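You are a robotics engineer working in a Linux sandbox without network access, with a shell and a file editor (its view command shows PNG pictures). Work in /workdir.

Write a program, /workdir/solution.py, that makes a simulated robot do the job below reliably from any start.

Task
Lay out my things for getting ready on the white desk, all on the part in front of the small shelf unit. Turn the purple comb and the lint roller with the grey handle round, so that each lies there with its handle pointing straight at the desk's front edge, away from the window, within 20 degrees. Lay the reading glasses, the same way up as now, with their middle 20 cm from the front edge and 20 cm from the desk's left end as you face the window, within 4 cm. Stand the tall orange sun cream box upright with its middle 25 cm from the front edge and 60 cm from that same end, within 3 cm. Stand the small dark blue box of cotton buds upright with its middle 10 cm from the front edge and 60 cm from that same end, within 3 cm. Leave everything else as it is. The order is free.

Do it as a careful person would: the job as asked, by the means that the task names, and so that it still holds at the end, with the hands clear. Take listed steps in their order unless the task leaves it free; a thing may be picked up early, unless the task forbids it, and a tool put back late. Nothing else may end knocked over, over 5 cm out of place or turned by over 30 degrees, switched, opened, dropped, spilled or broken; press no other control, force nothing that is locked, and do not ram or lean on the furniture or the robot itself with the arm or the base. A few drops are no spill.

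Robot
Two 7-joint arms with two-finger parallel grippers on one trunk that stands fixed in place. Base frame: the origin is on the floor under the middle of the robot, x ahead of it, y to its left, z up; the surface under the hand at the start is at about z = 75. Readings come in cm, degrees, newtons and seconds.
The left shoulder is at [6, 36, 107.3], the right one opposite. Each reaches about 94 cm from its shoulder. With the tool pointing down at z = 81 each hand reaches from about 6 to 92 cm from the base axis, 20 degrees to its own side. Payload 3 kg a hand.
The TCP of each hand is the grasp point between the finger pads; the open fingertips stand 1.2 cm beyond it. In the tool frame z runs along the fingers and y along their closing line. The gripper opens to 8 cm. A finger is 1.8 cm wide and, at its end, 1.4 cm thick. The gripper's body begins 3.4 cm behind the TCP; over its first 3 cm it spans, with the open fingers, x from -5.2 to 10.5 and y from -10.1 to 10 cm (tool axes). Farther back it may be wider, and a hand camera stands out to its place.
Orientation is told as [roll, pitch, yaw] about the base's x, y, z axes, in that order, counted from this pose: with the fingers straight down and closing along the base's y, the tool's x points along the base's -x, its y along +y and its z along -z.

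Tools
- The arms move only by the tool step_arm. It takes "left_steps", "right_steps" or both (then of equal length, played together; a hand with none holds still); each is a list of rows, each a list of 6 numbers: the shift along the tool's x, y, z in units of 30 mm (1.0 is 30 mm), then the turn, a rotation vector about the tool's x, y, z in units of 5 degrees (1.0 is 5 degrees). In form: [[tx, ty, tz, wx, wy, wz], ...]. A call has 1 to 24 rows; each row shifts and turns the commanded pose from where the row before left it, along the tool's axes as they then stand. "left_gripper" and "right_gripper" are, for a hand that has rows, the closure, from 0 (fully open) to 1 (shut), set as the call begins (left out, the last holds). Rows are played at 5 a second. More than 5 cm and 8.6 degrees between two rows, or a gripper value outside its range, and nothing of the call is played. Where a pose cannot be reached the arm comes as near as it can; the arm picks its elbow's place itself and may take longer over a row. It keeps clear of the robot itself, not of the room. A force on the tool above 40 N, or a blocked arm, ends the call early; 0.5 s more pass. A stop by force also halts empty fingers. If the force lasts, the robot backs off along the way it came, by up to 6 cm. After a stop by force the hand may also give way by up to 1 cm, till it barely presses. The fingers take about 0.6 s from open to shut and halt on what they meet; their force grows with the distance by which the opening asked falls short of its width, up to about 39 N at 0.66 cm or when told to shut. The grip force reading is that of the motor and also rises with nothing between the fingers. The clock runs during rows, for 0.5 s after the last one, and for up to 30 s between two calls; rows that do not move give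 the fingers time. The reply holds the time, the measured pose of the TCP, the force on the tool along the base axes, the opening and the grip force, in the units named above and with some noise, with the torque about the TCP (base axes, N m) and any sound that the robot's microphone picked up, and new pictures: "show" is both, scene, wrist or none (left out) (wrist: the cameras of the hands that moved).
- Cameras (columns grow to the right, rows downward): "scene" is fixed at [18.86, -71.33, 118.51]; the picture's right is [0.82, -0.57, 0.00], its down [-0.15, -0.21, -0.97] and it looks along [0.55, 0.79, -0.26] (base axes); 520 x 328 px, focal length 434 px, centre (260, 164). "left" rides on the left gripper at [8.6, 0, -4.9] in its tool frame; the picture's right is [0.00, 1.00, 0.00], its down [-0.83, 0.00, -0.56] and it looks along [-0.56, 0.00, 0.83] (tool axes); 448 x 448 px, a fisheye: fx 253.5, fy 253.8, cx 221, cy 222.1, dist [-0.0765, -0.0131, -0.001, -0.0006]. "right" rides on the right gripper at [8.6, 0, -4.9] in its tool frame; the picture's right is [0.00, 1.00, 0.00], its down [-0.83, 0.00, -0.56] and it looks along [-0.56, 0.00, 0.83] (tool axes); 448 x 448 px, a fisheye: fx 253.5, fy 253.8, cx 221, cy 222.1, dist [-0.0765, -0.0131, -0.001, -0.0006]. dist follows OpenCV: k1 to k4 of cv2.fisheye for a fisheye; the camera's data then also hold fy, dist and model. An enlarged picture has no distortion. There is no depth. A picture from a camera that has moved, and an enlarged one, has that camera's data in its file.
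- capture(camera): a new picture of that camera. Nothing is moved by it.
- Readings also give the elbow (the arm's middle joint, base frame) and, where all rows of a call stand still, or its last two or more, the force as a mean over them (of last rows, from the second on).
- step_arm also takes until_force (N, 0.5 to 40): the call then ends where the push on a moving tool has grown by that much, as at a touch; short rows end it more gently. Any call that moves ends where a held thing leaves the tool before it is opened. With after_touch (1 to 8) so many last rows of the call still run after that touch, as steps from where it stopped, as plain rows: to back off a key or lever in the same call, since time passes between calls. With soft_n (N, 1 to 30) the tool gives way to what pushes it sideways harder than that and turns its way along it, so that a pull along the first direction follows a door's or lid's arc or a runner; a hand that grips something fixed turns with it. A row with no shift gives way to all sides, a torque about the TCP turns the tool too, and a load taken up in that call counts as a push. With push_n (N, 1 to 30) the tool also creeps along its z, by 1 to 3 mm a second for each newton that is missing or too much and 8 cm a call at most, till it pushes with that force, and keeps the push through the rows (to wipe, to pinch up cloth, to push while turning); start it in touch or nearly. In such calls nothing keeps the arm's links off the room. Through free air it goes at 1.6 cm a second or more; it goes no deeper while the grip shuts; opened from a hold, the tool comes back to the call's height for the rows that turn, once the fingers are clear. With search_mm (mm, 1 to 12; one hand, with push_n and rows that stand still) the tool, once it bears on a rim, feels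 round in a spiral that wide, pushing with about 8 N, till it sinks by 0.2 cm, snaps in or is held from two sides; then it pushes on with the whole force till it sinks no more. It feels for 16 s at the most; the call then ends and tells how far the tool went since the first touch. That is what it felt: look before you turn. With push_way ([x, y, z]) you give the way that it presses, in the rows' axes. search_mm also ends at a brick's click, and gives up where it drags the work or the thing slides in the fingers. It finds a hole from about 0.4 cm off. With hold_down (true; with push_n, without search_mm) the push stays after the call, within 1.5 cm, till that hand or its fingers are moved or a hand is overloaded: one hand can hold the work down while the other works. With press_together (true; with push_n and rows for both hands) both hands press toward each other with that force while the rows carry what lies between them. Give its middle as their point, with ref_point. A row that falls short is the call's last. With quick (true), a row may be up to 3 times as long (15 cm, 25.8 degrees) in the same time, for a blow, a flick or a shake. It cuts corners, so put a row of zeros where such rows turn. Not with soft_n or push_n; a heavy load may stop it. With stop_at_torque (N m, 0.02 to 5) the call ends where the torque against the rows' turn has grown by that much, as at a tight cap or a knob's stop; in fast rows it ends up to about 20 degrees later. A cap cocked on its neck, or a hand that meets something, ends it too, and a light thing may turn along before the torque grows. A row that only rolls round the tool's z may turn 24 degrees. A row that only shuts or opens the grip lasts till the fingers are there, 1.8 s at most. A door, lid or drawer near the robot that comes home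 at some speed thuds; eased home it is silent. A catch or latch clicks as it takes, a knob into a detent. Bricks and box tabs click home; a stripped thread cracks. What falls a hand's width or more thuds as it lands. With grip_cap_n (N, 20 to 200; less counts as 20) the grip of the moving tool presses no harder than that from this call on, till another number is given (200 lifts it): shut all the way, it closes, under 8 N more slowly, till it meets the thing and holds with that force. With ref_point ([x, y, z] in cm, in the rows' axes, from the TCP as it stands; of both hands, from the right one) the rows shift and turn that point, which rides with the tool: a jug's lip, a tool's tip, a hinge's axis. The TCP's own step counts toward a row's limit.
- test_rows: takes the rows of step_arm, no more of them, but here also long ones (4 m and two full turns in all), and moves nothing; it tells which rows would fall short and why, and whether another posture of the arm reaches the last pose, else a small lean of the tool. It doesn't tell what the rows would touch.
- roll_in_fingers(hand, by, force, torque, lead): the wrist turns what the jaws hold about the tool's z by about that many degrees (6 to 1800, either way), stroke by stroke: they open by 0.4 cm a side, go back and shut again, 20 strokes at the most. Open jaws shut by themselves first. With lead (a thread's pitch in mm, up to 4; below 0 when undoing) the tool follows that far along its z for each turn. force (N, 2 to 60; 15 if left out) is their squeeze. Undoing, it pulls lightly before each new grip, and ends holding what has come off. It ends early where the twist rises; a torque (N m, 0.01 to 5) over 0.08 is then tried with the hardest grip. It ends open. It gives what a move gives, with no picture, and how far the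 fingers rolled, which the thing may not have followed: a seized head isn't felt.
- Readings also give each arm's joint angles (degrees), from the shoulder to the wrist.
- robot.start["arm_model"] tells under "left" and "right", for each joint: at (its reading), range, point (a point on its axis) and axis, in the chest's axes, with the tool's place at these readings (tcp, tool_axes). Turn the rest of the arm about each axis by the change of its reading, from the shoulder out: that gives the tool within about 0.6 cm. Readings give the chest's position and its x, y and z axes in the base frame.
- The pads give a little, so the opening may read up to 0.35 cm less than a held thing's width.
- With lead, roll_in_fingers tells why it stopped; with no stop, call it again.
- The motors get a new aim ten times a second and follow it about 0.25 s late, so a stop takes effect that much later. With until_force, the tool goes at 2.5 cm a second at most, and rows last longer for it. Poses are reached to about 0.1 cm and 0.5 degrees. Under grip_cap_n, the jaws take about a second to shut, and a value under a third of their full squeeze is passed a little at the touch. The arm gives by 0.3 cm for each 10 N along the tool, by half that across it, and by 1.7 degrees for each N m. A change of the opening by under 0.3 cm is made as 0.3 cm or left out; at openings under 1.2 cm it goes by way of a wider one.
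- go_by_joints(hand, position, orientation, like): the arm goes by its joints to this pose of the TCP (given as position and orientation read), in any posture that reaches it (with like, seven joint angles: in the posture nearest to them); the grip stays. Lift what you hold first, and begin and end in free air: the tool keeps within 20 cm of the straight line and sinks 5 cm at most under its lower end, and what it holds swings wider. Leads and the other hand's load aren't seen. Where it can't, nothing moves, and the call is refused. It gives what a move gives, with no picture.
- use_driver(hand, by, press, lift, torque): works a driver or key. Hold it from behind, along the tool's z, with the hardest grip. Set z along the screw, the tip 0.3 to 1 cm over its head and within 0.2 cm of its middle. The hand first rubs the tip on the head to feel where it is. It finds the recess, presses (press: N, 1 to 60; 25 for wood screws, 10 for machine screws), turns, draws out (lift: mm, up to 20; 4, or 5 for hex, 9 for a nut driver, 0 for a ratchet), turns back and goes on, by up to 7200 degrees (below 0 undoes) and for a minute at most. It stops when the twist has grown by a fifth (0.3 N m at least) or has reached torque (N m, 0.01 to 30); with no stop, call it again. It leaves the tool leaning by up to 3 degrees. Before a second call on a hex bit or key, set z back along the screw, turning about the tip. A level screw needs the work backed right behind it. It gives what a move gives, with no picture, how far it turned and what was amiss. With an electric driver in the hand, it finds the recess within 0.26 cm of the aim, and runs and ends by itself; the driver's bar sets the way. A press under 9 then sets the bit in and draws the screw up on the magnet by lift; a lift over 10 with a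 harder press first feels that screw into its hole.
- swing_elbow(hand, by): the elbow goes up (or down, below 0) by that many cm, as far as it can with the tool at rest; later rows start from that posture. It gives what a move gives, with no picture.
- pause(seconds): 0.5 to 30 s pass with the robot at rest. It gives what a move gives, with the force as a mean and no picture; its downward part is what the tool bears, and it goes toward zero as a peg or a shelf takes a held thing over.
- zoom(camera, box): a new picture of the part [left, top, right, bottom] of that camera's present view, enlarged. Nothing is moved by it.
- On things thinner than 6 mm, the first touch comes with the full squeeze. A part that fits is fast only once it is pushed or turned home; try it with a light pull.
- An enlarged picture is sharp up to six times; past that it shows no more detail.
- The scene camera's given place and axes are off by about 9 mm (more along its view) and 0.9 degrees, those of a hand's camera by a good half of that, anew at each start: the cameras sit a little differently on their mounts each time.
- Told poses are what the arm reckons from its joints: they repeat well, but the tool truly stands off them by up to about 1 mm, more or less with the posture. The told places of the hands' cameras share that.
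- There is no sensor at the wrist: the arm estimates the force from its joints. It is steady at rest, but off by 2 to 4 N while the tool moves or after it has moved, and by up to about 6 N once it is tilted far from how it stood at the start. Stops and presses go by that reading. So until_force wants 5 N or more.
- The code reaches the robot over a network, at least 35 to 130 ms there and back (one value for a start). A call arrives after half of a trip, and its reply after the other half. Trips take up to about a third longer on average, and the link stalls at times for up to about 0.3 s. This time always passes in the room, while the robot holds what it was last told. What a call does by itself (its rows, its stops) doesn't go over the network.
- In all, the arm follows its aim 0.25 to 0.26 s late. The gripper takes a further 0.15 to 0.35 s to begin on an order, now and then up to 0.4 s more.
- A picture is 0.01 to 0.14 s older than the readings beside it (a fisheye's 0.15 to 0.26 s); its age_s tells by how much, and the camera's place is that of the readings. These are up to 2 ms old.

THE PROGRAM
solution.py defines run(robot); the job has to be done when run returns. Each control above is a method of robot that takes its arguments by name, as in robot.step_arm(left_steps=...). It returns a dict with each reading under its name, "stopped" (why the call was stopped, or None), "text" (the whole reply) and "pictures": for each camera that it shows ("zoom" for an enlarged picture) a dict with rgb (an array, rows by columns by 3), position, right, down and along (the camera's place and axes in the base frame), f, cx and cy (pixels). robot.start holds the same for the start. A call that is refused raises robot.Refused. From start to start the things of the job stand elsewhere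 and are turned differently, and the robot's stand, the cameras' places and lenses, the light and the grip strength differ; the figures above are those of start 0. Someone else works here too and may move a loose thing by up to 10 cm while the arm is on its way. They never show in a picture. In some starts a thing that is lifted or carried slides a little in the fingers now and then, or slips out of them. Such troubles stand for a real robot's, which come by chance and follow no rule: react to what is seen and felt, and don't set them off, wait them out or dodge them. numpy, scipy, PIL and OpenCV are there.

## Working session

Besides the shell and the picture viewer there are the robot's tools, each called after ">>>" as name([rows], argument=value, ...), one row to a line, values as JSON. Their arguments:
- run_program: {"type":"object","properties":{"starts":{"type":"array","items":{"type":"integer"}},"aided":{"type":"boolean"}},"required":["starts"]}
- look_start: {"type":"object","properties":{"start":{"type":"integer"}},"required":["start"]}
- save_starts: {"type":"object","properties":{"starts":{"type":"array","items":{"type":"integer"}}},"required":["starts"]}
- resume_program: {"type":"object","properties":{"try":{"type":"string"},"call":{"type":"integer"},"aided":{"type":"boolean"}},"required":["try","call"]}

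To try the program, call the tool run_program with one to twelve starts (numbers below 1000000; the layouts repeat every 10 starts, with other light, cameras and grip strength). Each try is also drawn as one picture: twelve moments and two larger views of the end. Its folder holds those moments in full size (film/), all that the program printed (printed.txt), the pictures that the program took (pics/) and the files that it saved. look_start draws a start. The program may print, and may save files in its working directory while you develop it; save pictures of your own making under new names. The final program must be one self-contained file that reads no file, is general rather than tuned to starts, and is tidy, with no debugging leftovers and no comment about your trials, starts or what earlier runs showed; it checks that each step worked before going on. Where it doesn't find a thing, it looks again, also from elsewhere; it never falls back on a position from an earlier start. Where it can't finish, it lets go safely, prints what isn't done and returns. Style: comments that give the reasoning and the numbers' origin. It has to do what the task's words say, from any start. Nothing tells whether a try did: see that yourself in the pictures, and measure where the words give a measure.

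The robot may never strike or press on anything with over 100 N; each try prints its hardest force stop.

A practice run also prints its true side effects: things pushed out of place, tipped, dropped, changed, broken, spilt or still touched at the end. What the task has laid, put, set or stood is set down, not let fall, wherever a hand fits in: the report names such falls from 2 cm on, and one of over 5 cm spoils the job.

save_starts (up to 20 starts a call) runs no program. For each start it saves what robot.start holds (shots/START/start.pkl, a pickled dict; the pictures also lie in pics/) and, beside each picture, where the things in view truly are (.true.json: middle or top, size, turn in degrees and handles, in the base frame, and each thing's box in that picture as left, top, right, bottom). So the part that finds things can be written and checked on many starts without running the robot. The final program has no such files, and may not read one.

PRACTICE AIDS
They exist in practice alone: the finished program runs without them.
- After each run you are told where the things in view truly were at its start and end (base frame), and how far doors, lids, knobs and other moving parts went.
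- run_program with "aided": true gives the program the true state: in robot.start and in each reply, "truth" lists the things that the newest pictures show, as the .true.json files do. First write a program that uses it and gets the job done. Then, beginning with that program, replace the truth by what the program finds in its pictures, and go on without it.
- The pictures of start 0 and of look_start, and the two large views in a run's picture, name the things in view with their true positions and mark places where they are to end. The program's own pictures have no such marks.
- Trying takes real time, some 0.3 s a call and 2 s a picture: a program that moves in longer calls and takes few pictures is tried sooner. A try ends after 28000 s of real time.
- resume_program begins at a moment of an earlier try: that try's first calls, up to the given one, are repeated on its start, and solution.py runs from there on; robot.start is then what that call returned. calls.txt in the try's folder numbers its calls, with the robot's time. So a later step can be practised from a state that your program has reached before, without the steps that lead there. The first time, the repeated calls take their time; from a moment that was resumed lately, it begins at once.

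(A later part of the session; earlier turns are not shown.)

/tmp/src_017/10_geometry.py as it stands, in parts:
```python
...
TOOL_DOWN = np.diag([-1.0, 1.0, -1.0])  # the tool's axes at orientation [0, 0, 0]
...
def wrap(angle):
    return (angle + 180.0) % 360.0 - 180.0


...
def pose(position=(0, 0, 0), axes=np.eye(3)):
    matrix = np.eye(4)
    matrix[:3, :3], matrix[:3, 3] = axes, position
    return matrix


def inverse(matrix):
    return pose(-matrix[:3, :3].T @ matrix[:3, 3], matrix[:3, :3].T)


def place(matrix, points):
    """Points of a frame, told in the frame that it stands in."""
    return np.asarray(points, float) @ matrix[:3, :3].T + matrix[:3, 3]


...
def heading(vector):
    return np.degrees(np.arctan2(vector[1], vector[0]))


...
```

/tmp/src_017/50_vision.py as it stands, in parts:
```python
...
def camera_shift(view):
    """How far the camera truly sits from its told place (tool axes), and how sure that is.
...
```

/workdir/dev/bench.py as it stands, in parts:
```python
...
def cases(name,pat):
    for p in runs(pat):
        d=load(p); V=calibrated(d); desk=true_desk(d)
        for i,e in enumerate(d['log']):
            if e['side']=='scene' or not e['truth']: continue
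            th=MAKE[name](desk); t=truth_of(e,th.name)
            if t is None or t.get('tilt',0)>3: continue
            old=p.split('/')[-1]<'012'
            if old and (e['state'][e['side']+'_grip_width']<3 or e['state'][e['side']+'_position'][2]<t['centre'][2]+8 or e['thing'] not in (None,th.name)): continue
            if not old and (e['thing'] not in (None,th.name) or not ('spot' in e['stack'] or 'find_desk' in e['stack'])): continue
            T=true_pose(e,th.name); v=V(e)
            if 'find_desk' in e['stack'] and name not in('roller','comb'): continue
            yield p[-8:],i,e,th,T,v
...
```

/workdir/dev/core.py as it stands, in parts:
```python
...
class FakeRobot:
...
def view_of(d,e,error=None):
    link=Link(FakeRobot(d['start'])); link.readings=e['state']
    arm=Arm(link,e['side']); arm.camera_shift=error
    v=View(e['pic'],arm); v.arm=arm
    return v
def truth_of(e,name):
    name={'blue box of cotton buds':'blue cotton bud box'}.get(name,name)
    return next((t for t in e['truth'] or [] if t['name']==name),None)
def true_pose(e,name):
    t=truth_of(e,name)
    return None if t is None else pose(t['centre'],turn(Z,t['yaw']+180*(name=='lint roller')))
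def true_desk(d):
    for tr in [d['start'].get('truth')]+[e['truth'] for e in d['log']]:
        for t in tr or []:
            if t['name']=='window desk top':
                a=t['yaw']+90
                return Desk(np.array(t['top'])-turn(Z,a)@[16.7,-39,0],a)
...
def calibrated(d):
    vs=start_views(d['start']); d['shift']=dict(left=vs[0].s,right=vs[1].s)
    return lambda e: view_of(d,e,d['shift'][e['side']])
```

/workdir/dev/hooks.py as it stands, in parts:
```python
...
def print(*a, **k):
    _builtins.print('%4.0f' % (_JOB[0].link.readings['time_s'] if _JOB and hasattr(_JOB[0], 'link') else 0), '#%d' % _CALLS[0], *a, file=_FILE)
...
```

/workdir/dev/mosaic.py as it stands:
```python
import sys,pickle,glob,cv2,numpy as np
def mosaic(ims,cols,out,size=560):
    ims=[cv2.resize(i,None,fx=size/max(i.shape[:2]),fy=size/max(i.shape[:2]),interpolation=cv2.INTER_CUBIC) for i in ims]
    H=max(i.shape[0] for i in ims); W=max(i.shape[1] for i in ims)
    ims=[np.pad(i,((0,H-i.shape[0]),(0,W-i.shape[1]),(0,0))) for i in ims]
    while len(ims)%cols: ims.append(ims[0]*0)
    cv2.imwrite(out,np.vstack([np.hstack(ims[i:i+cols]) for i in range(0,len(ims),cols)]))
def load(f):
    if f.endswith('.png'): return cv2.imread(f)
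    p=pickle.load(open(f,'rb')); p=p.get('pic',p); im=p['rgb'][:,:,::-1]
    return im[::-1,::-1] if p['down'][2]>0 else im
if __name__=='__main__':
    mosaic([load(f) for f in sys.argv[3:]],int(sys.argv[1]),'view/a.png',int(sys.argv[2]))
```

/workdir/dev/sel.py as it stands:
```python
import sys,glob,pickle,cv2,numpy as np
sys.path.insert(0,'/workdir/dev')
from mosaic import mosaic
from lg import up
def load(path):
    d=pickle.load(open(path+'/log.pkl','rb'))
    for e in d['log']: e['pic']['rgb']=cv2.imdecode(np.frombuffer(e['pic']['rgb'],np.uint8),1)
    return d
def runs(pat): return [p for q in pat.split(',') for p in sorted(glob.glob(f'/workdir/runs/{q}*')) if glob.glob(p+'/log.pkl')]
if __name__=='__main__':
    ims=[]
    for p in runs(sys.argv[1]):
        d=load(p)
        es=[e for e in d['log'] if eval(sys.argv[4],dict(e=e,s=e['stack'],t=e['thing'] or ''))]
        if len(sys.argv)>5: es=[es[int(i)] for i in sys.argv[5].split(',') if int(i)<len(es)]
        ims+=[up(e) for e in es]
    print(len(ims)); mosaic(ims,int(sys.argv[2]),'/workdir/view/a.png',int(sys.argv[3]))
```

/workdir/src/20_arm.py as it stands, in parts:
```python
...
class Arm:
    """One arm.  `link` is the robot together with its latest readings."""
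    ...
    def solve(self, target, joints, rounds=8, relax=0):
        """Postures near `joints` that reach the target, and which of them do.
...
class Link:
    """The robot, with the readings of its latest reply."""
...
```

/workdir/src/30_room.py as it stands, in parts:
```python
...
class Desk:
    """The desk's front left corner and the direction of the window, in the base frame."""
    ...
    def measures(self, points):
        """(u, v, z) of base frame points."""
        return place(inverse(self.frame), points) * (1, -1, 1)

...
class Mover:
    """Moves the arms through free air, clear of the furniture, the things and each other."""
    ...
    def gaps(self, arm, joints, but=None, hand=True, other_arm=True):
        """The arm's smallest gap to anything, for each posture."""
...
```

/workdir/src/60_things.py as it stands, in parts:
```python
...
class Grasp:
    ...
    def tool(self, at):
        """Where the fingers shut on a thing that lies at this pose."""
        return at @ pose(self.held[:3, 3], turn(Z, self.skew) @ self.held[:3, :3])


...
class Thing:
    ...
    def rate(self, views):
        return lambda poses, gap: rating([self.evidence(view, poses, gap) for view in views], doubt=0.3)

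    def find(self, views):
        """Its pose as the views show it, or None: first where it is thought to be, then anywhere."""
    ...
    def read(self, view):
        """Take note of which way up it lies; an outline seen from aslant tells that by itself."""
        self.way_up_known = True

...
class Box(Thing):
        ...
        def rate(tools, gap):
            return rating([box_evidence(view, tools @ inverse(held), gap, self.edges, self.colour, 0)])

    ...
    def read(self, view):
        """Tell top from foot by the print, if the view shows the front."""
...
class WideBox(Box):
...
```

```bash
cd /workdir; for s in 58 57; do echo == $s; awk '/plan reading/{f=1} f' runs/018_start$s/dev.txt | cut -c1-150; done
```

```text
== 58
  80 #52   plan reading glas left cost 6.6 goal [20.  20.  76.4] up 1.0  tilt 12 w 2.0 0.3s
  94 #61    [held] reading glasses [0.21 0.03 0.42] tilt 0 opening 2.03
  96 #62 reading glasses: the left hand fell short by 5.2 cm (no stop)
 122 #69    [truth] reading glasses [ 1.7 32.1 75.9] yaw 132.0 tilt 104 moved 40.7
 125 #70    [truth] reading glasses [ 1.8 32.  75.8] yaw 132.0 tilt 101 moved 0.2
 142 #84   find reading glas 0.51 [ 1.4 32.3 75.9] up -0.2 err [-0.4 -0.3  0.1] 1
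 146 #86   find reading glas 0.66 [ 1.4 32.3 75.9] up -0.2 err [-0.4 -0.3  0.1] 1
 153 #90   find reading glas 0.63 [ 1.4 32.3 75.9] up -0.2 err [-0.4 -0.3  0.1] 1
 153 #90   plan reading glas right cost 3.4 goal [14. 39. 87.] up 0.5 handover tilt 10 w 2.9 1.2s
 173 #98    [truth] reading glasses [ 1.7 32.2 75.8] yaw 135.0 tilt 101 moved 0.2
 175 #99    [held] reading glasses [-3.46  0.15  1.77] tilt 101 opening 2.86
 178 #101    [held] reading glasses [-3.41  0.15  1.84] tilt 97 opening 2.86
 180 #102    [held] reading glasses [-3.44  0.17  1.83] tilt 62 opening 2.86
 195 #109    [held] reading glasses [-1.24  0.03  0.79] tilt 62 opening 2.05
 206 #115    [held] reading glasses [-1.27  0.05  0.79] tilt 32 opening 2.05
 209 #116    [held] reading glasses [-1.26  0.06  0.81] tilt 2 opening 2.05
 215 #120    [held] reading glasses [-1.23  0.1   0.96] tilt 0 opening 5.06
 227 #130   plan blue box of  left cost 1.8 goal [10.  60.  78.9] up 1.0  tilt 86 w 7.2 0.1s
 244 #142    [held] blue cotton bud box [-2.85  0.06  1.47] tilt 0 opening 7.16
 247 #144    [truth] blue cotton bud box [27.9 42.6 78.9] yaw -90.0 tilt 0 moved 21.8
 249 #146 blue box of cotton buds: TEST DROP phase 1 13/24 from [ 22.  45. 101.]
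 271 #161   find reading glas 0.64 [19.4 20.  76.5] up 1.0 err [-0.5 -0.2  0.1] 1
 282 #169   plan blue box of  right cost 3.4 goal [10.  60.  78.9] up 1.0  tilt 25 w 7.2 0.2s
 304 #179    [truth] blue cotton bud box [28.  42.8 78.9] yaw -90.0 tilt 0 moved 0.2
 306 #180    [held] blue cotton bud box [ 0.34 -0.05  1.53] tilt 1 opening 7.2
 327 #199   plan orange sun c left cost 2.0 goal [25.  60.  82.1] up 1.0  tilt 50 w 4.2 0.1s
 346 #211    [held] orange sun cream box [-4.23  0.02  3.94] tilt 1 opening 4.1
 348 #212    [truth] orange sun cream box [39.  41.3 97.5] yaw -89.0 tilt 0 moved 7.6
 350 #214 orange sun cream box: TEST DROP phase 0 10/28 from [ 37.  41. 112.]
 371 #230   find reading glas 0.64 [19.3 19.9 76.5] up 1.0 err [-0.6 -0.2  0.1] -1
 374 #235   find orange sun c 0.87 [39.5 41.2 95. ] up 0.3 err [ 0.5  0.1 -2.5] -4
 382 #237   find orange sun c 0.88 [40.2 41.2 96.5] up 0.9 err [ 1.2  0.1 -1. ] -4
 388 #240   find orange sun c 0.81 [40.3 41.3 97.1] up 0.9 err [ 1.3 -0.  -0.4] -6
 388 #240   plan orange sun c right cost 1.9 goal [25.  60.  82.1] up 1.0  tilt 74 w 4.2 0.1s
 400 #245   find orange sun c 0.86 [40.2 41.4 96.9] up 0.9 err [ 1.2 -0.1 -0.6] -1
 406 #248   find orange sun c 0.96 [39.  41.2 98. ] up 1.0 err [0.  0.1 0.5] 4
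 410 #249 orange sun cream box: it is not where it was
 410 #249   plan orange sun c right cost 1.3 goal [25.  60.  82.1] up 1.0  tilt 55 w 4.2 0.2s
 413 #252   find orange sun c 0.97 [39.1 41.3 98. ] up 1.0 err [ 0.1 -0.   0.5] 4
 420 #255   find orange sun c 0.96 [39.2 41.3 98. ] up 1.0 err [ 0.2 -0.   0.5] 3
 433 #259    [held] orange sun cream box [-5.    0.04  3.91] tilt 1 opening 4.12
 457 #282   find reading glas 0.66 [19.3 19.9 76.5] up 1.0 err [-0.6 -0.1  0.1] -1
 464 #288 All five things are laid out.
 464 #288 cpu 67 s OK -1 deg (18,72), 1 deg (16,32), 0.4 cm, 0.8 cm, 0.7 cm
== 57
  86 #56   plan reading glas left cost 6.5 goal [20.  20.  76.4] up 1.0  tilt 12 w 2.0 0.3s
  99 #64    [held] reading glasses [0.05 0.08 0.44] tilt 0 opening 2.03
 102 #66    [held] reading glasses [0.11 0.13 0.58] tilt 4 opening 1.98
 110 #71    [held] reading glasses [0.14 0.17 0.68] tilt 0 opening 4.99
 120 #81   plan blue box of  left cost 1.7 goal [10.  60.  78.9] up 1.0  tilt 86 w 7.2 0.1s
 137 #93    [held] blue cotton bud box [-2.8  0.1  1.3] tilt 0 opening 7.2
 140 #95    [truth] blue cotton bud box [23.5 40.2 78.9] yaw -99.0 tilt 0 moved 22.2
 143 #97 blue box of cotton buds: TEST DROP phase 1 15/24 from [18. 49. 97.]
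 167 #111   find lint roller 0.77 [17.1 71.1 77.5] up 1.0 err [-0.3  0.4 -0.1] -0
 183 #124   plan blue box of  left cost 2.5 goal [10.  60.  78.9] up 1.0  tilt 25 w 7.2 0.1s
 209 #135    [held] blue cotton bud box [ 0.39 -0.06  1.47] tilt 0 opening 7.2
 214 #140    [stop] step_arm stopped in row 4 (left hand): touch
 214 #140    [held] blue cotton bud box [ 1.52 -0.03  3.3 ] tilt 0 opening 7.15
 224 #150   plan orange sun c right cost 1.9 goal [25.  60.  82.1] up 1.0  tilt 50 w 4.2 0.1s
 249 #164    [held] orange sun cream box [-4.3  -0.05  3.89] tilt 1 opening 4.11
 253 #167    [truth] orange sun cream box [25.  49.2 82.1] yaw -89.0 tilt 0 moved 21.8
 256 #169 orange sun cream box: TEST DROP phase 2 22/28 from [ 25.  52. 100.]
 271 #179   find lint roller 0.78 [17.  71.1 77.5] up 1.0 err [-0.4  0.5 -0.1] 0
 290 #193   plan orange sun c right cost 2.6 goal [25.  60.  82.1] up 1.0  tilt 25 w 4.2 0.2s
 314 #204    [held] orange sun cream box [ 1.63 -0.04  4.56] tilt 0 opening 4.11
 315 #205    [stop] go_by_joints stopped (right hand): the held thing left the tool
 315 #205    [truth] orange sun cream box [25.4 56.8 80.9] yaw -93.0 tilt 53 moved 8.7
 315 #205 orange sun cream box: the right arm was stopped: stopped (right hand): the held thing left the tool; the commanded pose is now the measured 
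 317 #206    [truth] orange sun cream box [25.5 56.6 77.1] yaw 86.0 tilt 90 moved 3.8
 328 #214   find lint roller 0.77 [17.1 71.1 77.5] up 1.0 err [-0.4  0.4 -0.1] 0
 347 #229   plan orange sun c right cost 0.0 goal [19.3 56.4 77.1] up -0.0 DRAG tilt 20 w 0.0 0.3s
 370 #239    [truth] orange sun cream box [25.6 56.6 77.1] yaw -5.0 tilt 90 moved 0.1
 373 #240    [truth] orange sun cream box [23.1 56.8 76.4] yaw -4.0 tilt 90 moved 2.6
 378 #244   plan orange sun c right cost 0.0 goal [17.8 53.6 76.4] up -0.0 DRAG tilt 0 w 0.0 0.3s
 401 #254    [truth] orange sun cream box [19.2 54.1 76.4] yaw -4.0 tilt 90 moved 4.8
 406 #258   plan orange sun c left cost 2.8 goal [13.  46.  76.4] up -0.0  tilt 0 w 4.2 1.4s
 438 #271    [stop] step_arm stopped in row 5 (left hand): the held thing left the tool
 438 #271    [held] orange sun cream box [-0.03 -0.03  2.97] tilt 90 opening 0.0
 438 #271 orange sun cream box: the left hand fell short by 0.1 cm (stopped in row 5 (left hand): the held thing left the tool; the commanded pose is 
 442 #273    [held] orange sun cream box [-0.02 -0.04  7.99] tilt 90 opening 0.0
 457 #283   find lint roller 0.77 [17.  71.1 77.5] up 1.0 err [-0.4  0.4 -0.1] 0
 469 #293   plan orange sun c right cost 4.0 goal [13.  46.  76.4] up -0.0  tilt 0 w 4.2 2.0s
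 495 #304    [held] orange sun cream box [-0.16  0.06 -0.06] tilt 90 opening 4.11
 517 #323   find lint roller 0.78 [17.  71.1 77.5] up 1.0 err [-0.5  0.4 -0.1] -0
 522 #331   plan orange sun c left cost 6.8 goal [25.  60.  82.1] up 1.0  tilt 25 w 4.2 0.4s
 545 #345    [held] orange sun cream box [-5.48 -0.08  2.9 ] tilt 90 opening 4.11
 548 #347    [held] orange sun cream box [-5.51  0.04  2.84] tilt 65 opening 4.11
 549 #348    [held] orange sun cream box [-5.5   0.02  2.87] tilt 39 opening 4.11
 550 #349    [held] orange sun cream box [-5.51 -0.03  2.8 ] tilt 13 opening 4.11
 551 #350    [held] orange sun cream box [-5.51 -0.02  2.82] tilt 0 opening 4.11
 578 #371   find lint roller 0.75 [17.  71.1 77.5] up 1.0 err [-0.5  0.5 -0.1] 0
 585 #380 All five things are laid out.
 585 #380 cpu 100 s OK 1 deg (18,72), 0 deg (16,31), 0.3 cm, 0.1 cm, 0.2 cm
```

```bash
cd /workdir && sed -n '58,72p' runs/018_start58/calls.txt | cut -c1-260; python3 - <<'E'
exec(open('/workdir/dev/core.py').read())
d=load('/workdir/runs/018_start58')
for e in d['log']:
    if (e['thing'] or '').startswith('read') and e['state']['time_s']<135: print(e['stack'][1:4],e['state']['time_s'],e['state']['left_joint angles'],e['state']['left_position'],e['state']['left_orientation'])
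print(d['start']['arm_model']['left']['range'])
E
for s in 56 59; do echo == $s; awk '/plan blue/{f=1} f' runs/018_start$s/dev.txt | grep -v "find lint" | cut -c1-150; done
```

```text
58 88.0 s step_arm
59 90.5 s step_arm
60 92.5 s step_arm
61 94.2 s step_arm
62 95.6 s step_arm
63 97.1 s pause
64 102.5 s step_arm
65 107.8 s step_arm
66 113.2 s step_arm
67 118.5 s step_arm
68 120.9 s step_arm
69 122.0 s step_arm
70 124.9 s step_arm
71 127.9 s step_arm
72 129.1 s step_arm
['spot', '<genexpr>', 'locate'] 76.9 [21.4, 39.9, 12.1, 50.5, -14.0, 79.8, 32.1] [75.25, 1.52, 116.05] [-0.1, -12.1, 0.8]
['close_up', 'spot', '<genexpr>'] 79.9 [21.4, 39.9, 12.1, 50.5, -14.0, 79.8, 32.1] [75.25, 1.52, 116.05] [-0.1, -12.1, 0.8]
['close_up', 'spot', 'approach'] 85.7 [3.2, 38.9, 22.0, 59.0, -6.0, 75.0, -38.9] [78.8, 11.92, 112.53] [-0.1, -12.1, -59.5]
[[-164.0, 164.0], [-99.0, 99.0], [-164.0, 164.0], [6.0, 174.0], [-164.0, 164.0], [-33.0, 179.0], [-209.0, 119.0]]
== 56
 132 #81   plan blue box of  left cost 2.1 goal [10.  60.  78.9] up 1.0  tilt 86 w 7.2 0.1s
 147 #92    [truth] orange sun cream box [40.5 41.5 97.6] yaw -87.0 tilt 4 moved 0.8
 147 #92    [truth] blue cotton bud box [37.4 42.5 94.4] yaw -78.0 tilt 4 moved 0.8
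 147 #92    [truth] black hair clip 9 [33.5 43.6 92.1] yaw -93.0 tilt 0 moved 0.2
 147 #92    [truth] pink tray [37.1 45.1 92.3] yaw -89.0 tilt 0 moved 0.2
 147 #92    [truth] clear hair pin case [40.7 48.  95.4] yaw -89.0 tilt 4 moved 0.8
 147 #92    [truth] dark nail polish [37.4 49.1 93.2] yaw -89.0 tilt 0 moved 0.2
 147 #92    [truth] black hair clip 10 [33.7 48.9 92.1] yaw -84.0 tilt 0 moved 0.2
 149 #93    [truth] orange sun cream box [41.  41.6 97.5] yaw -91.0 tilt 0 moved 0.5
 149 #93    [truth] blue cotton bud box [38.3 44.8 94.3] yaw -89.0 tilt 0 moved 2.5
 149 #93    [truth] black hair clip 9 [34.2 43.6 92.1] yaw -95.0 tilt 0 moved 0.7
 149 #93    [truth] brown hair clip 8 [34.1 39.3 92.1] yaw -92.0 tilt 0 moved 0.8
 149 #93    [truth] pink tray [37.9 45.2 92.3] yaw -92.0 tilt 0 moved 0.8
 149 #93    [truth] clear hair pin case [40.9 48.5 95.3] yaw -92.0 tilt 0 moved 0.5
 149 #93    [truth] black hair clip 10 [34.2 48.9 92.1] yaw -85.0 tilt 0 moved 0.5
 149 #93    [truth] dark nail polish [38.1 49.9 93.2] yaw -89.0 tilt 0 moved 1.1
 150 #94    [truth] blue cotton bud box [38.3 45.4 94.3] yaw -85.0 tilt 1 moved 0.6
 150 #94    [truth] clear hair pin case [41.1 48.5 95.3] yaw -92.0 tilt 1 moved 0.2
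 150 #94    [truth] dark nail polish [38.1 50.2 93.2] yaw -90.0 tilt 0 moved 0.3
 153 #97 blue box of cotton buds: the fingers have missed it
 153 #97   plan blue box of  right cost 6.8 goal [10.  60.  78.9] up 1.0  tilt 86 w 7.2 0.2s
 176 #111    [stop] step_arm stopped in row 8 (right hand): touch
 176 #111    [truth] orange sun cream box [41.2 41.7 97.5] yaw -91.0 tilt 0 moved 0.2
 176 #111    [truth] black hair clip 9 [34.4 43.5 92.1] yaw -96.0 tilt 0 moved 0.2
 176 #111    [truth] clear hair pin case [41.3 48.5 95.4] yaw -93.0 tilt 3 moved 0.3
 176 #111    [truth] black hair clip 10 [34.3 48.8 92.1] yaw -87.0 tilt 0 moved 0.1
 176 #111    [truth] dark nail polish [38.7 50.2 93.3] yaw -90.0 tilt 6 moved 0.6
 178 #112    [truth] brown hair clip 8 [34.4 39.2 92.1] yaw -93.0 tilt 0 moved 0.3
 178 #112    [truth] dark nail polish [38.4 50.2 93.2] yaw -89.0 tilt 0 moved 0.3
 178 #112    [truth] clear hair pin case [41.1 48.5 95.3] yaw -93.0 tilt 0 moved 0.2
 179 #114 blue box of cotton buds: the right hand fell short by 1.2 cm (stopped in row 8 (right hand): the force on the tool changed by as much as was
 179 #114 blue box of cotton buds: there is no way to take it and put it down
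 188 #118    [truth] lotion bottle [45.1 38.1 99.1] yaw -92.0 tilt 0 moved 0.4
 194 #123   plan orange sun c right cost 2.1 goal [25.  60.  82.1] up 1.0  tilt 50 w 4.2 0.1s
 218 #137    [held] orange sun cream box [-4.34 -0.07  3.78] tilt 1 opening 4.12
 220 #139    [truth] orange sun cream box [21.3 40.2 76.4] yaw -97.0 tilt 90 moved 32.2
 223 #141 orange sun cream box: TEST DROP phase 1 16/28 from [ 27.  42. 112.]
 258 #163   plan orange sun c right cost 6.3 goal [25.  60.  82.1] up 1.0  tilt 52 w 4.2 0.8s
 286 #175    [held] orange sun cream box [ 2.79 -0.07  4.06] tilt 89 opening 4.12
 291 #178    [held] orange sun cream box [ 2.78 -0.11  3.99] tilt 59 opening 4.12
 294 #179    [held] orange sun cream box [ 2.74 -0.1   4.05] tilt 1 opening 4.12
 310 #192   plan orange sun c right cost 3.2 goal [13.  46.  82.1] up 1.0  tilt 0 w 4.2 0.3s
 327 #202    [held] orange sun cream box [-0.29  0.    4.33] tilt 1 opening 4.09
 357 #223   plan orange sun c right cost 3.2 goal [25.  60.  82.1] up 1.0  tilt 25 w 2.8 0.2s
 380 #236    [held] orange sun cream box [0.94 0.04 4.82] tilt 0 opening 2.74
 403 #255   find purple comb 1.00 [15.5 31.1 75.2] up 1.0 err [-0.5  0.1  0. ] -1
 405 #259 blue box of cotton buds: there is no way to take it and put it down
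 411 #265   find purple comb 1.00 [15.5 31.1 75.2] up 1.0 err [-0.5  0.1  0. ] -0
 414 #269   find orange sun c 0.97 [24.6 60.  82.1] up 1.0 err [-0.5  0.1  0. ] -1
 414 #269 blue box of cotton buds: there is no way to take it and put it down
 419 #275   find purple comb 1.00 [15.5 31.1 75.2] up 1.0 err [-0.5  0.1  0. ] -0
 422 #279   find orange sun c 0.98 [24.6 60.  82.1] up 1.0 err [-0.5  0.1  0. ] -1
 422 #279 blue box of cotton buds: there is no way to take it and put it down
 428 #285   find purple comb 1.00 [15.5 31.1 75.2] up 1.0 err [-0.5  0.1  0. ] -0
 430 #289   find orange sun c 0.97 [24.6 60.  82.1] up 1.0 err [-0.5  0.1  0. ] -1
 433 #290 Not done: blue box of cotton buds (there is no way to take it and put it down)
 433 #290 cpu 43 s FAILED 1 deg (17,72), 0 deg (16,31), 0.4 cm, 31.5 cm, 0.4 cm
== 59
 137 #87   plan blue box of  left cost 1.7 goal [10.  60.  78.9] up 1.0  tilt 86 w 7.2 0.1s
 155 #99    [held] blue cotton bud box [-2.86  0.14  1.35] tilt 0 opening 7.18
 159 #102    [truth] blue cotton bud box [18.6 56.  76.3] yaw -106.0 tilt 90 moved 13.2
 162 #104 blue box of cotton buds: TEST DROP phase 2 21/24 from [ 9. 60. 85.]
 188 #124   plan blue box of  right cost 2.1 goal [13.  46.  76.3] up -0.0  tilt 0 w 7.2 0.4s
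 210 #134    [truth] blue cotton bud box [18.6 55.8 76.3] yaw -106.0 tilt 90 moved 0.2
 212 #135    [held] blue cotton bud box [-0.08  0.    0.14] tilt 90 opening 7.14
 226 #147   plan blue box of  right cost 4.1 goal [10.  60.  78.9] up 1.0  tilt 52 w 7.2 0.2s
 226 #147 blue box of cotton buds: no free way back for the left arm
 226 #147   plan blue box of  right cost 4.0 goal [10.  60.  78.9] up 1.0  tilt 45 w 7.2 0.2s
 242 #158    [truth] blue cotton bud box [13.1 46.  76.3] yaw -1.0 tilt 90 moved 0.2
 244 #159    [held] blue cotton bud box [1.1  0.   1.65] tilt 90 opening 7.14
 247 #161    [held] blue cotton bud box [1.09 0.   1.68] tilt 68 opening 7.14
 248 #162    [held] blue cotton bud box [ 1.04 -0.06  1.69] tilt 57 opening 7.14
 250 #163    [stop] step_arm stopped in row 3 (right hand): touch (hand on the other arm)
 250 #163    [held] blue cotton bud box [1.11 0.01 1.69] tilt 51 opening 7.14
 250 #163 blue box of cotton buds: the right hand fell short by 1.4 cm (stopped in row 3 (right hand): the force on the tool changed by as much as was
 255 #166    [held] blue cotton bud box [-0.3  -0.68  4.57] tilt 90 opening 8.02
 279 #186   plan blue box of  right cost 5.4 goal [10.  60.  78.9] up 1.0  tilt 38 w 7.2 0.7s
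 279 #186 blue box of cotton buds: no free way back for the left arm
 279 #186   plan blue box of  right cost 3.9 goal [10.  60.  78.9] up 1.0  tilt 25 w 7.2 0.7s
 279 #186 blue box of cotton buds: no free way back for the left arm
 292 #191   plan orange sun c right cost 2.0 goal [25.  60.  82.1] up 1.0  tilt 50 w 4.2 0.1s
 310 #203    [held] orange sun cream box [-4.28 -0.03  3.87] tilt 0 opening 4.1
 311 #204    [truth] orange sun cream box [39.6 41.2 97.5] yaw -90.0 tilt 0 moved 4.7
 313 #206 orange sun cream box: TEST DROP phase 0 6/29 from [ 39.  41. 110.]
 336 #225   find orange sun c 0.92 [36.6 41.4 95. ] up 0.9 err [-3.  -0.2 -2.5] -5
 343 #227   find orange sun c 0.96 [36.6 41.4 95. ] up 0.9 err [-3.  -0.2 -2.5] -5
 349 #230   find orange sun c 0.84 [37.3 41.3 95. ] up 1.0 err [-2.3 -0.1 -2.5] -8
 349 #230   plan orange sun c left cost 2.3 goal [25.  60.  82.1] up 1.0  tilt 50 w 4.2 0.1s
 365 #237   find orange sun c 0.92 [39.5 41.2 98. ] up 1.0 err [-0.1 -0.1  0.5] -7
 370 #238 orange sun cream box: it is not where it was
 370 #238   plan orange sun c left cost 1.6 goal [25.  60.  82.1] up 1.0  tilt 55 w 4.2 0.3s
 372 #241   find orange sun c 0.97 [39.5 41.1 98. ] up 1.0 err [-0.   0.1  0.5] -3
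 378 #244   find orange sun c 0.96 [39.7 41.  98. ] up 1.0 err [0.1 0.2 0.5] -0
 392 #248    [held] orange sun cream box [-4.9   0.08  3.83] tilt 0 opening 4.1
 425 #276   find orange sun c 0.96 [24.4 60.3 82.1] up 1.0 err [-0.6 -0.1 -0. ] 2
 425 #276   plan blue box of  left cost 5.0 goal [10.  60.  78.9] up 1.0  tilt 52 w 7.2 0.1s
 448 #289    [held] blue cotton bud box [ 0.78 -0.01  1.65] tilt 90 opening 7.14
 450 #290    [held] blue cotton bud box [0.83 0.02 1.66] tilt 81 opening 7.14
 451 #291    [held] blue cotton bud box [ 0.86 -0.06  1.58] tilt 47 opening 7.14
 453 #292    [held] blue cotton bud box [ 0.72 -0.06  1.57] tilt 12 opening 7.14
 454 #293    [held] blue cotton bud box [ 0.73 -0.08  1.6 ] tilt 0 opening 7.14
 472 #315   find orange sun c 0.94 [24.3 60.2 82.1] up 1.0 err [-0.6 -0.  -0. ] -2
 472 #315 no free way back for the left arm
 477 #316 All five things are laid out.
 477 #316 cpu 85 s OK 0 deg (17,72), -1 deg (16,31), 0.3 cm, 0.3 cm, 0.6 cm
```

```bash
cd /workdir && cat > /tmp/t.py <<'E'
exec(open('/workdir/dev/core.py').read())
def mover_at(d,e):
    link=Link(FakeRobot(d['start'])); link.readings=e['state']
    m=Mover([Arm(link,s) for s in ('left','right')]); m.desk=true_desk(d); return m
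d=load('/workdir/runs/018_start58')
e=[e for e in d['log'] if e['state']['time_s']<90][-1]
m=mover_at(d,e); print('right at',m.desk.measures(m.arms[1].tool[:3,3]),e['state']['right_elbow'],'left',m.desk.measures(m.arms[0].tool[:3,3]), m.gaps(m.arms[0],m.arms[0].joints))
d=load('/workdir/runs/018_start59')
for T in (226,279,472):
    e=[e for e in d['log'] if e['state']['time_s']<=T][-1]
    m=mover_at(d,e); L=m.arms[0]
    print(T,e['state']['left_joint angles'],m.desk.measures(L.tool[:3,3]),m.desk.measures(m.arms[1].tool[:3,3]),m.gaps(L,L.joints),m.gaps(L,L.joints,other_arm=False))
    target = pose(L.shoulder + (32, 8, 16), TOOL_DOWN); goal = L.solve(target, np.radians([-10, -45, 0, 135, 0, 90, -10]), rounds=30)[0][0]
    print(np.degrees(goal), m.gaps(L,np.linspace(L.joints,goal,15)))
d=load('/workdir/runs/018_start56'); V=calibrated(d); desk=true_desk(d); print(d['shift'])
for e in d['log']:
    if (e['thing'] or '').startswith('blue') and e['state']['time_s']<150:
        th=WideBox(desk); T=true_pose(e,th.name); th.pose=T; v=view_of(d,e,e['error']); f=th.find([v])
        print(e['stack'][1:4],e['state']['time_s'],e['error'],'%.2f'%th.rate([v])(f[None],0.15)[0],place(inverse(T),f[:3,3]),wrap(heading(f[:3,0])-heading(T[:3,0])),truth_of(e,th.name))
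E
python3 /tmp/t.py; sed -n '86,94p' runs/018_start56/calls.txt
```

```text
right at [13.66 32.16 87.37] [32.6, -27.82, 124.41] left [ 32.    27.08 112.53] [2.06]
226 [77.4, 49.1, -13.9, 89.3, -97.6, 64.0, -39.5] [ 3.28 60.05 91.22] [12.83 46.08 87.44] [0.81] [6.3]
[-10.78 -40.81  -2.21 132.06  -1.44  88.73 -12.41] [  0.81  -7.27  -9.39 -13.01  -7.79   0.24   7.64  13.63  13.13  15.18  12.78  12.93  15.73  17.04  16.3 ]
279 [77.6, 49.1, -13.8, 89.0, -97.8, 63.8, -39.4] [ 2.94 60.5  91.33] [ 13.25  39.15 114.35] [5.98] [5.98]
[-10.78 -40.81  -2.21 132.06  -1.44  88.73 -12.41] [ 5.98 10.41  4.74 -1.77 -7.66 -7.47 -4.72 -0.51  6.24 11.57 12.83 12.92 15.74 17.04 16.3 ]
472 [84.4, 64.5, -42.7, 61.5, -0.4, 59.5, 87.9] [ 6.64 61.49 90.53] [ 13.22  39.27 114.36] [8.58] [12.19]
[-10.78 -40.81  -2.21 132.06  -1.44  88.73 -12.41] [  8.58   4.04  -3.72  -8.65 -10.44  -6.28  -0.83   3.35   7.38  12.13  12.47  12.18  14.32  17.4   16.3 ]
{'left': array([-0.26, -0.5 ,  1.28]), 'right': array([-0.94,  0.33,  0.07])}
['spot', '<genexpr>', 'locate'] 130.1 [-0.26 -0.5   1.28] 0.91 [ 0.02  0.1  -0.  ] -4.040742051146253 {'name': 'blue cotton bud box', 'centre': [88.1, -8.6, 94.3], 'size': [7.2, 2.6, 7.8], 'yaw': -90.0, 'tilt': 0, 'foot_top_z': [90.4, 98.2]}
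['close_up', 'spot', '<genexpr>'] 132.1 [-0.26 -0.5   1.28] 0.93 [-0.03 -0.03  0.  ] -3.897048984022092 {'name': 'blue cotton bud box', 'centre': [88.1, -8.6, 94.3], 'size': [7.2, 2.6, 7.8], 'yaw': -90.0, 'tilt': 0, 'foot_top_z': [90.4, 98.2]}
['close_up', 'spot', 'approach'] 140.6 [-0.26 -0.5   1.28] 0.93 [-0.2  0.3 -0. ] -0.6373612311723491 {'name': 'blue cotton bud box', 'centre': [88.1, -8.6, 94.3], 'size': [7.2, 2.6, 7.8], 'yaw': -90.0, 'tilt': 0, 'foot_top_z': [90.4, 98.2]}
['close_up', 'spot', 'approach'] 143.6 [-0.26 -0.5   1.28] 0.94 [-0.2   0.29  0.  ] -0.1827932313888141 {'name': 'blue cotton bud box', 'centre': [88.1, -8.6, 94.3], 'size': [7.2, 2.6, 7.8], 'yaw': -90.0, 'tilt': 0, 'foot_top_z': [90.4, 98.2]}
86 140.6 s pause
87 140.7 s capture
88 142.5 s step_arm
89 143.6 s pause
90 143.8 s capture
91 144.7 s step_arm
92 147.0 s step_arm
93 148.6 s step_arm
94 150.0 s step_arm
```

```bash
cd /workdir && cat > /tmp/t.py <<'E'
exec(open('/workdir/dev/core.py').read())
import pickle
cases=[]
for p in runs('012,013,014,015,016,018'):
    d=load(p); desk=true_desk(d)
    es=[e for e in d['log'] if (e['thing'] or '').startswith('blue') and 'approach' in e['stack']][:2]
    if len(es)<2 or truth_of(es[1],'blue cotton bud box') is None or truth_of(es[1],'blue cotton bud box')['centre'][2]<90: continue
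    st=dict(d['start']); 
    cases.append((p[-11:],dict(start=st),es,desk.frame))
pickle.dump(cases,open('/tmp/blue_cases.pkl','wb'))
for p,d,es,fr in cases:
    e=es[1]; desk=Desk(fr[:2,3],heading(fr[:3,0])); th=WideBox(desk); T=true_pose(e,th.name); out=[]
    r,s=camera_shift(view_of(d,e))
    for shift in (e['error'],s):
        th.pose=T; v=view_of(d,e,shift); f=th.find([v]); out.append(place(inverse(T),f[:3,3])[:2])
    print(p,e['side'][0],e['error'],'%.2f'%r,s-e['error'],*out,'%.1f'%wrap(heading(f[:3,0])-heading(T[:3,0])),e['state'][e['side']+'_grip_width'])
E
python3 /tmp/t.py
```

```text
/012_start0 l [-0.13  0.29  0.09] 0.97 [ 0.06  0.07 -0.01] [-0.17 -0.04] [-0.11  0.03] -0.6 8.0
013_start31 l [ 0.17 -0.07 -0.13] 0.96 [0.01 0.02 0.03] [0.07 0.3 ] [0.09 0.34] -1.0 8.01
013_start32 l [-0.15  0.31  0.41] 0.98 [ 0.06  0.07 -0.07] [-0.14  0.25] [-0.05  0.26] -0.1 7.97
013_start33 l [0.58 0.09 0.23] 0.97 [ 0.06 -0.02 -0.01] [-0.11  0.12] [-0.12  0.17] -0.4 8.01
013_start34 l [ 0.3   0.41 -0.74] 0.97 [ 0.04 -0.01 -0.1 ] [-0.03  0.16] [-0.03  0.13] -0.6 7.99
013_start35 l [0.02 0.09 0.33] 0.96 [ 0.05 -0.05  0.02] [-0.16  0.25] [-0.19  0.32] 0.2 7.97
013_start36 l [-0.21  0.62  0.84] 0.98 [ 0.    0.   -0.01] [-0.1   0.27] [-0.07  0.28] -0.3 8.0
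014_start12 l [ 0.4  -0.14  0.42] 0.98 [0.04 0.02 0.  ] [-0.03  0.22] [-0.    0.25] -1.5 8.0
014_start14 l [0.13 0.38 0.59] 0.98 [ 0.02 -0.   -0.01] [-0.02  0.14] [-0.01  0.14] -1.0 7.99
014_start27 l [ 1.07 -0.74 -0.6 ] 0.99 [ 0.    0.05 -0.04] [-0.23  0.32] [-0.19  0.29] -0.4 8.0
014_start37 l [-0.27 -0.48  0.91] 0.97 [-0.05 -0.03  0.01] [0.01 0.33] [-0.02  0.29] -0.5 8.01
014_start38 l [-0.03  0.29  0.19] 0.97 [ 0.02 -0.12  0.04] [0.11 0.28] [-0.    0.32] 0.4 8.0
014_start39 l [-0.05 -0.12 -0.53] 0.98 [ 0.07 -0.06  0.02] [-0.04  0.11] [-0.07  0.2 ] -0.9 8.01
015_start40 l [ 0.85  0.17 -0.38] 0.98 [-0.   -0.05  0.01] [0.03 0.24] [-0.01  0.24] -0.5 8.01
015_start42 l [0.1  0.23 0.25] 0.98 [0.05 0.08 0.02] [-0.14  0.07] [-0.06  0.13] -0.1 8.0
015_start43 l [ 0.56 -0.52 -0.68] 0.97 [ 0.1  -0.04 -0.  ] [0.03 0.15] [0.1  0.23] -1.0 7.97
016_start41 l [ 0.45 -0.16 -0.15] 0.98 [0.12 0.01 0.  ] [-0.05  0.03] [-0.    0.15] -1.2 8.01
016_start44 l [-0.41 -0.23  0.39] 0.98 [-0.01  0.05  0.08] [-0.09  0.09] [-0.07  0.16] -0.8 7.99
016_start45 l [-0.06  0.13  0.02] 0.96 [ 0.05 -0.04 -0.03] [0.02 0.31] [0.02 0.33] -1.3 7.99
016_start46 l [ 0.14  0.74 -0.05] 0.98 [ 0.05 -0.08 -0.05] [0.05 0.21] [0.02 0.21] -1.4 7.96
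016_start47 l [ 0.61  0.13 -1.09] 0.98 [ 0.1  -0.07  0.02] [-0.01  0.17] [-0.03  0.3 ] -1.6 8.02
016_start48 l [0.51 0.06 0.  ] 0.97 [ 0.04 -0.07 -0.09] [0.06 0.2 ] [0.04 0.15] -0.7 8.0
016_start49 l [ 0.34  0.94 -0.12] 0.98 [0.07 0.01 0.  ] [-0.02  0.1 ] [0.01 0.16] -1.6 7.98
016_start50 l [-0.27  0.02  0.23] 0.96 [-0.02 -0.01  0.01] [0.05 0.15] [0.02 0.12] -1.3 8.0
016_start51 l [ 0.83  0.51 -0.61] 0.97 [0.05 0.07 0.03] [-0.03  0.16] [0.03 0.23] -1.2 8.0
016_start52 l [ 0.61 -0.67 -0.86] 0.97 [ 0.15 -0.07 -0.05] [-0.03  0.15] [-0.04  0.27] -1.1 7.95
018_start55 l [0.12 0.51 0.62] 0.98 [ 0.02 -0.03  0.07] [0.02 0.16] [-0.02  0.22] -0.9 7.98
018_start56 l [-0.26 -0.5   1.28] 0.96 [0.04 0.12 0.05] [-0.2   0.29] [-0.11  0.37] -0.8 7.95
018_start57 l [-0.26  0.29  0.1 ] 0.97 [0.04 0.01 0.02] [0.01 0.25] [0.02 0.31] -0.6 7.98
018_start58 l [ 0.75 -0.47 -0.42] 0.98 [0.03 0.02 0.02] [-0.12  0.18] [-0.1   0.22] -0.5 7.99
018_start59 l [0.4  0.01 0.79] 0.97 [ 0.03 -0.03  0.02] [-0.12  0.19] [-0.15  0.22] -0.6 8.02
018_start61 l [ 0.99  0.29 -0.06] 0.94 [-0.02  0.07  0.01] [0.03 0.19] [0.09 0.17] -1.6 7.99
```

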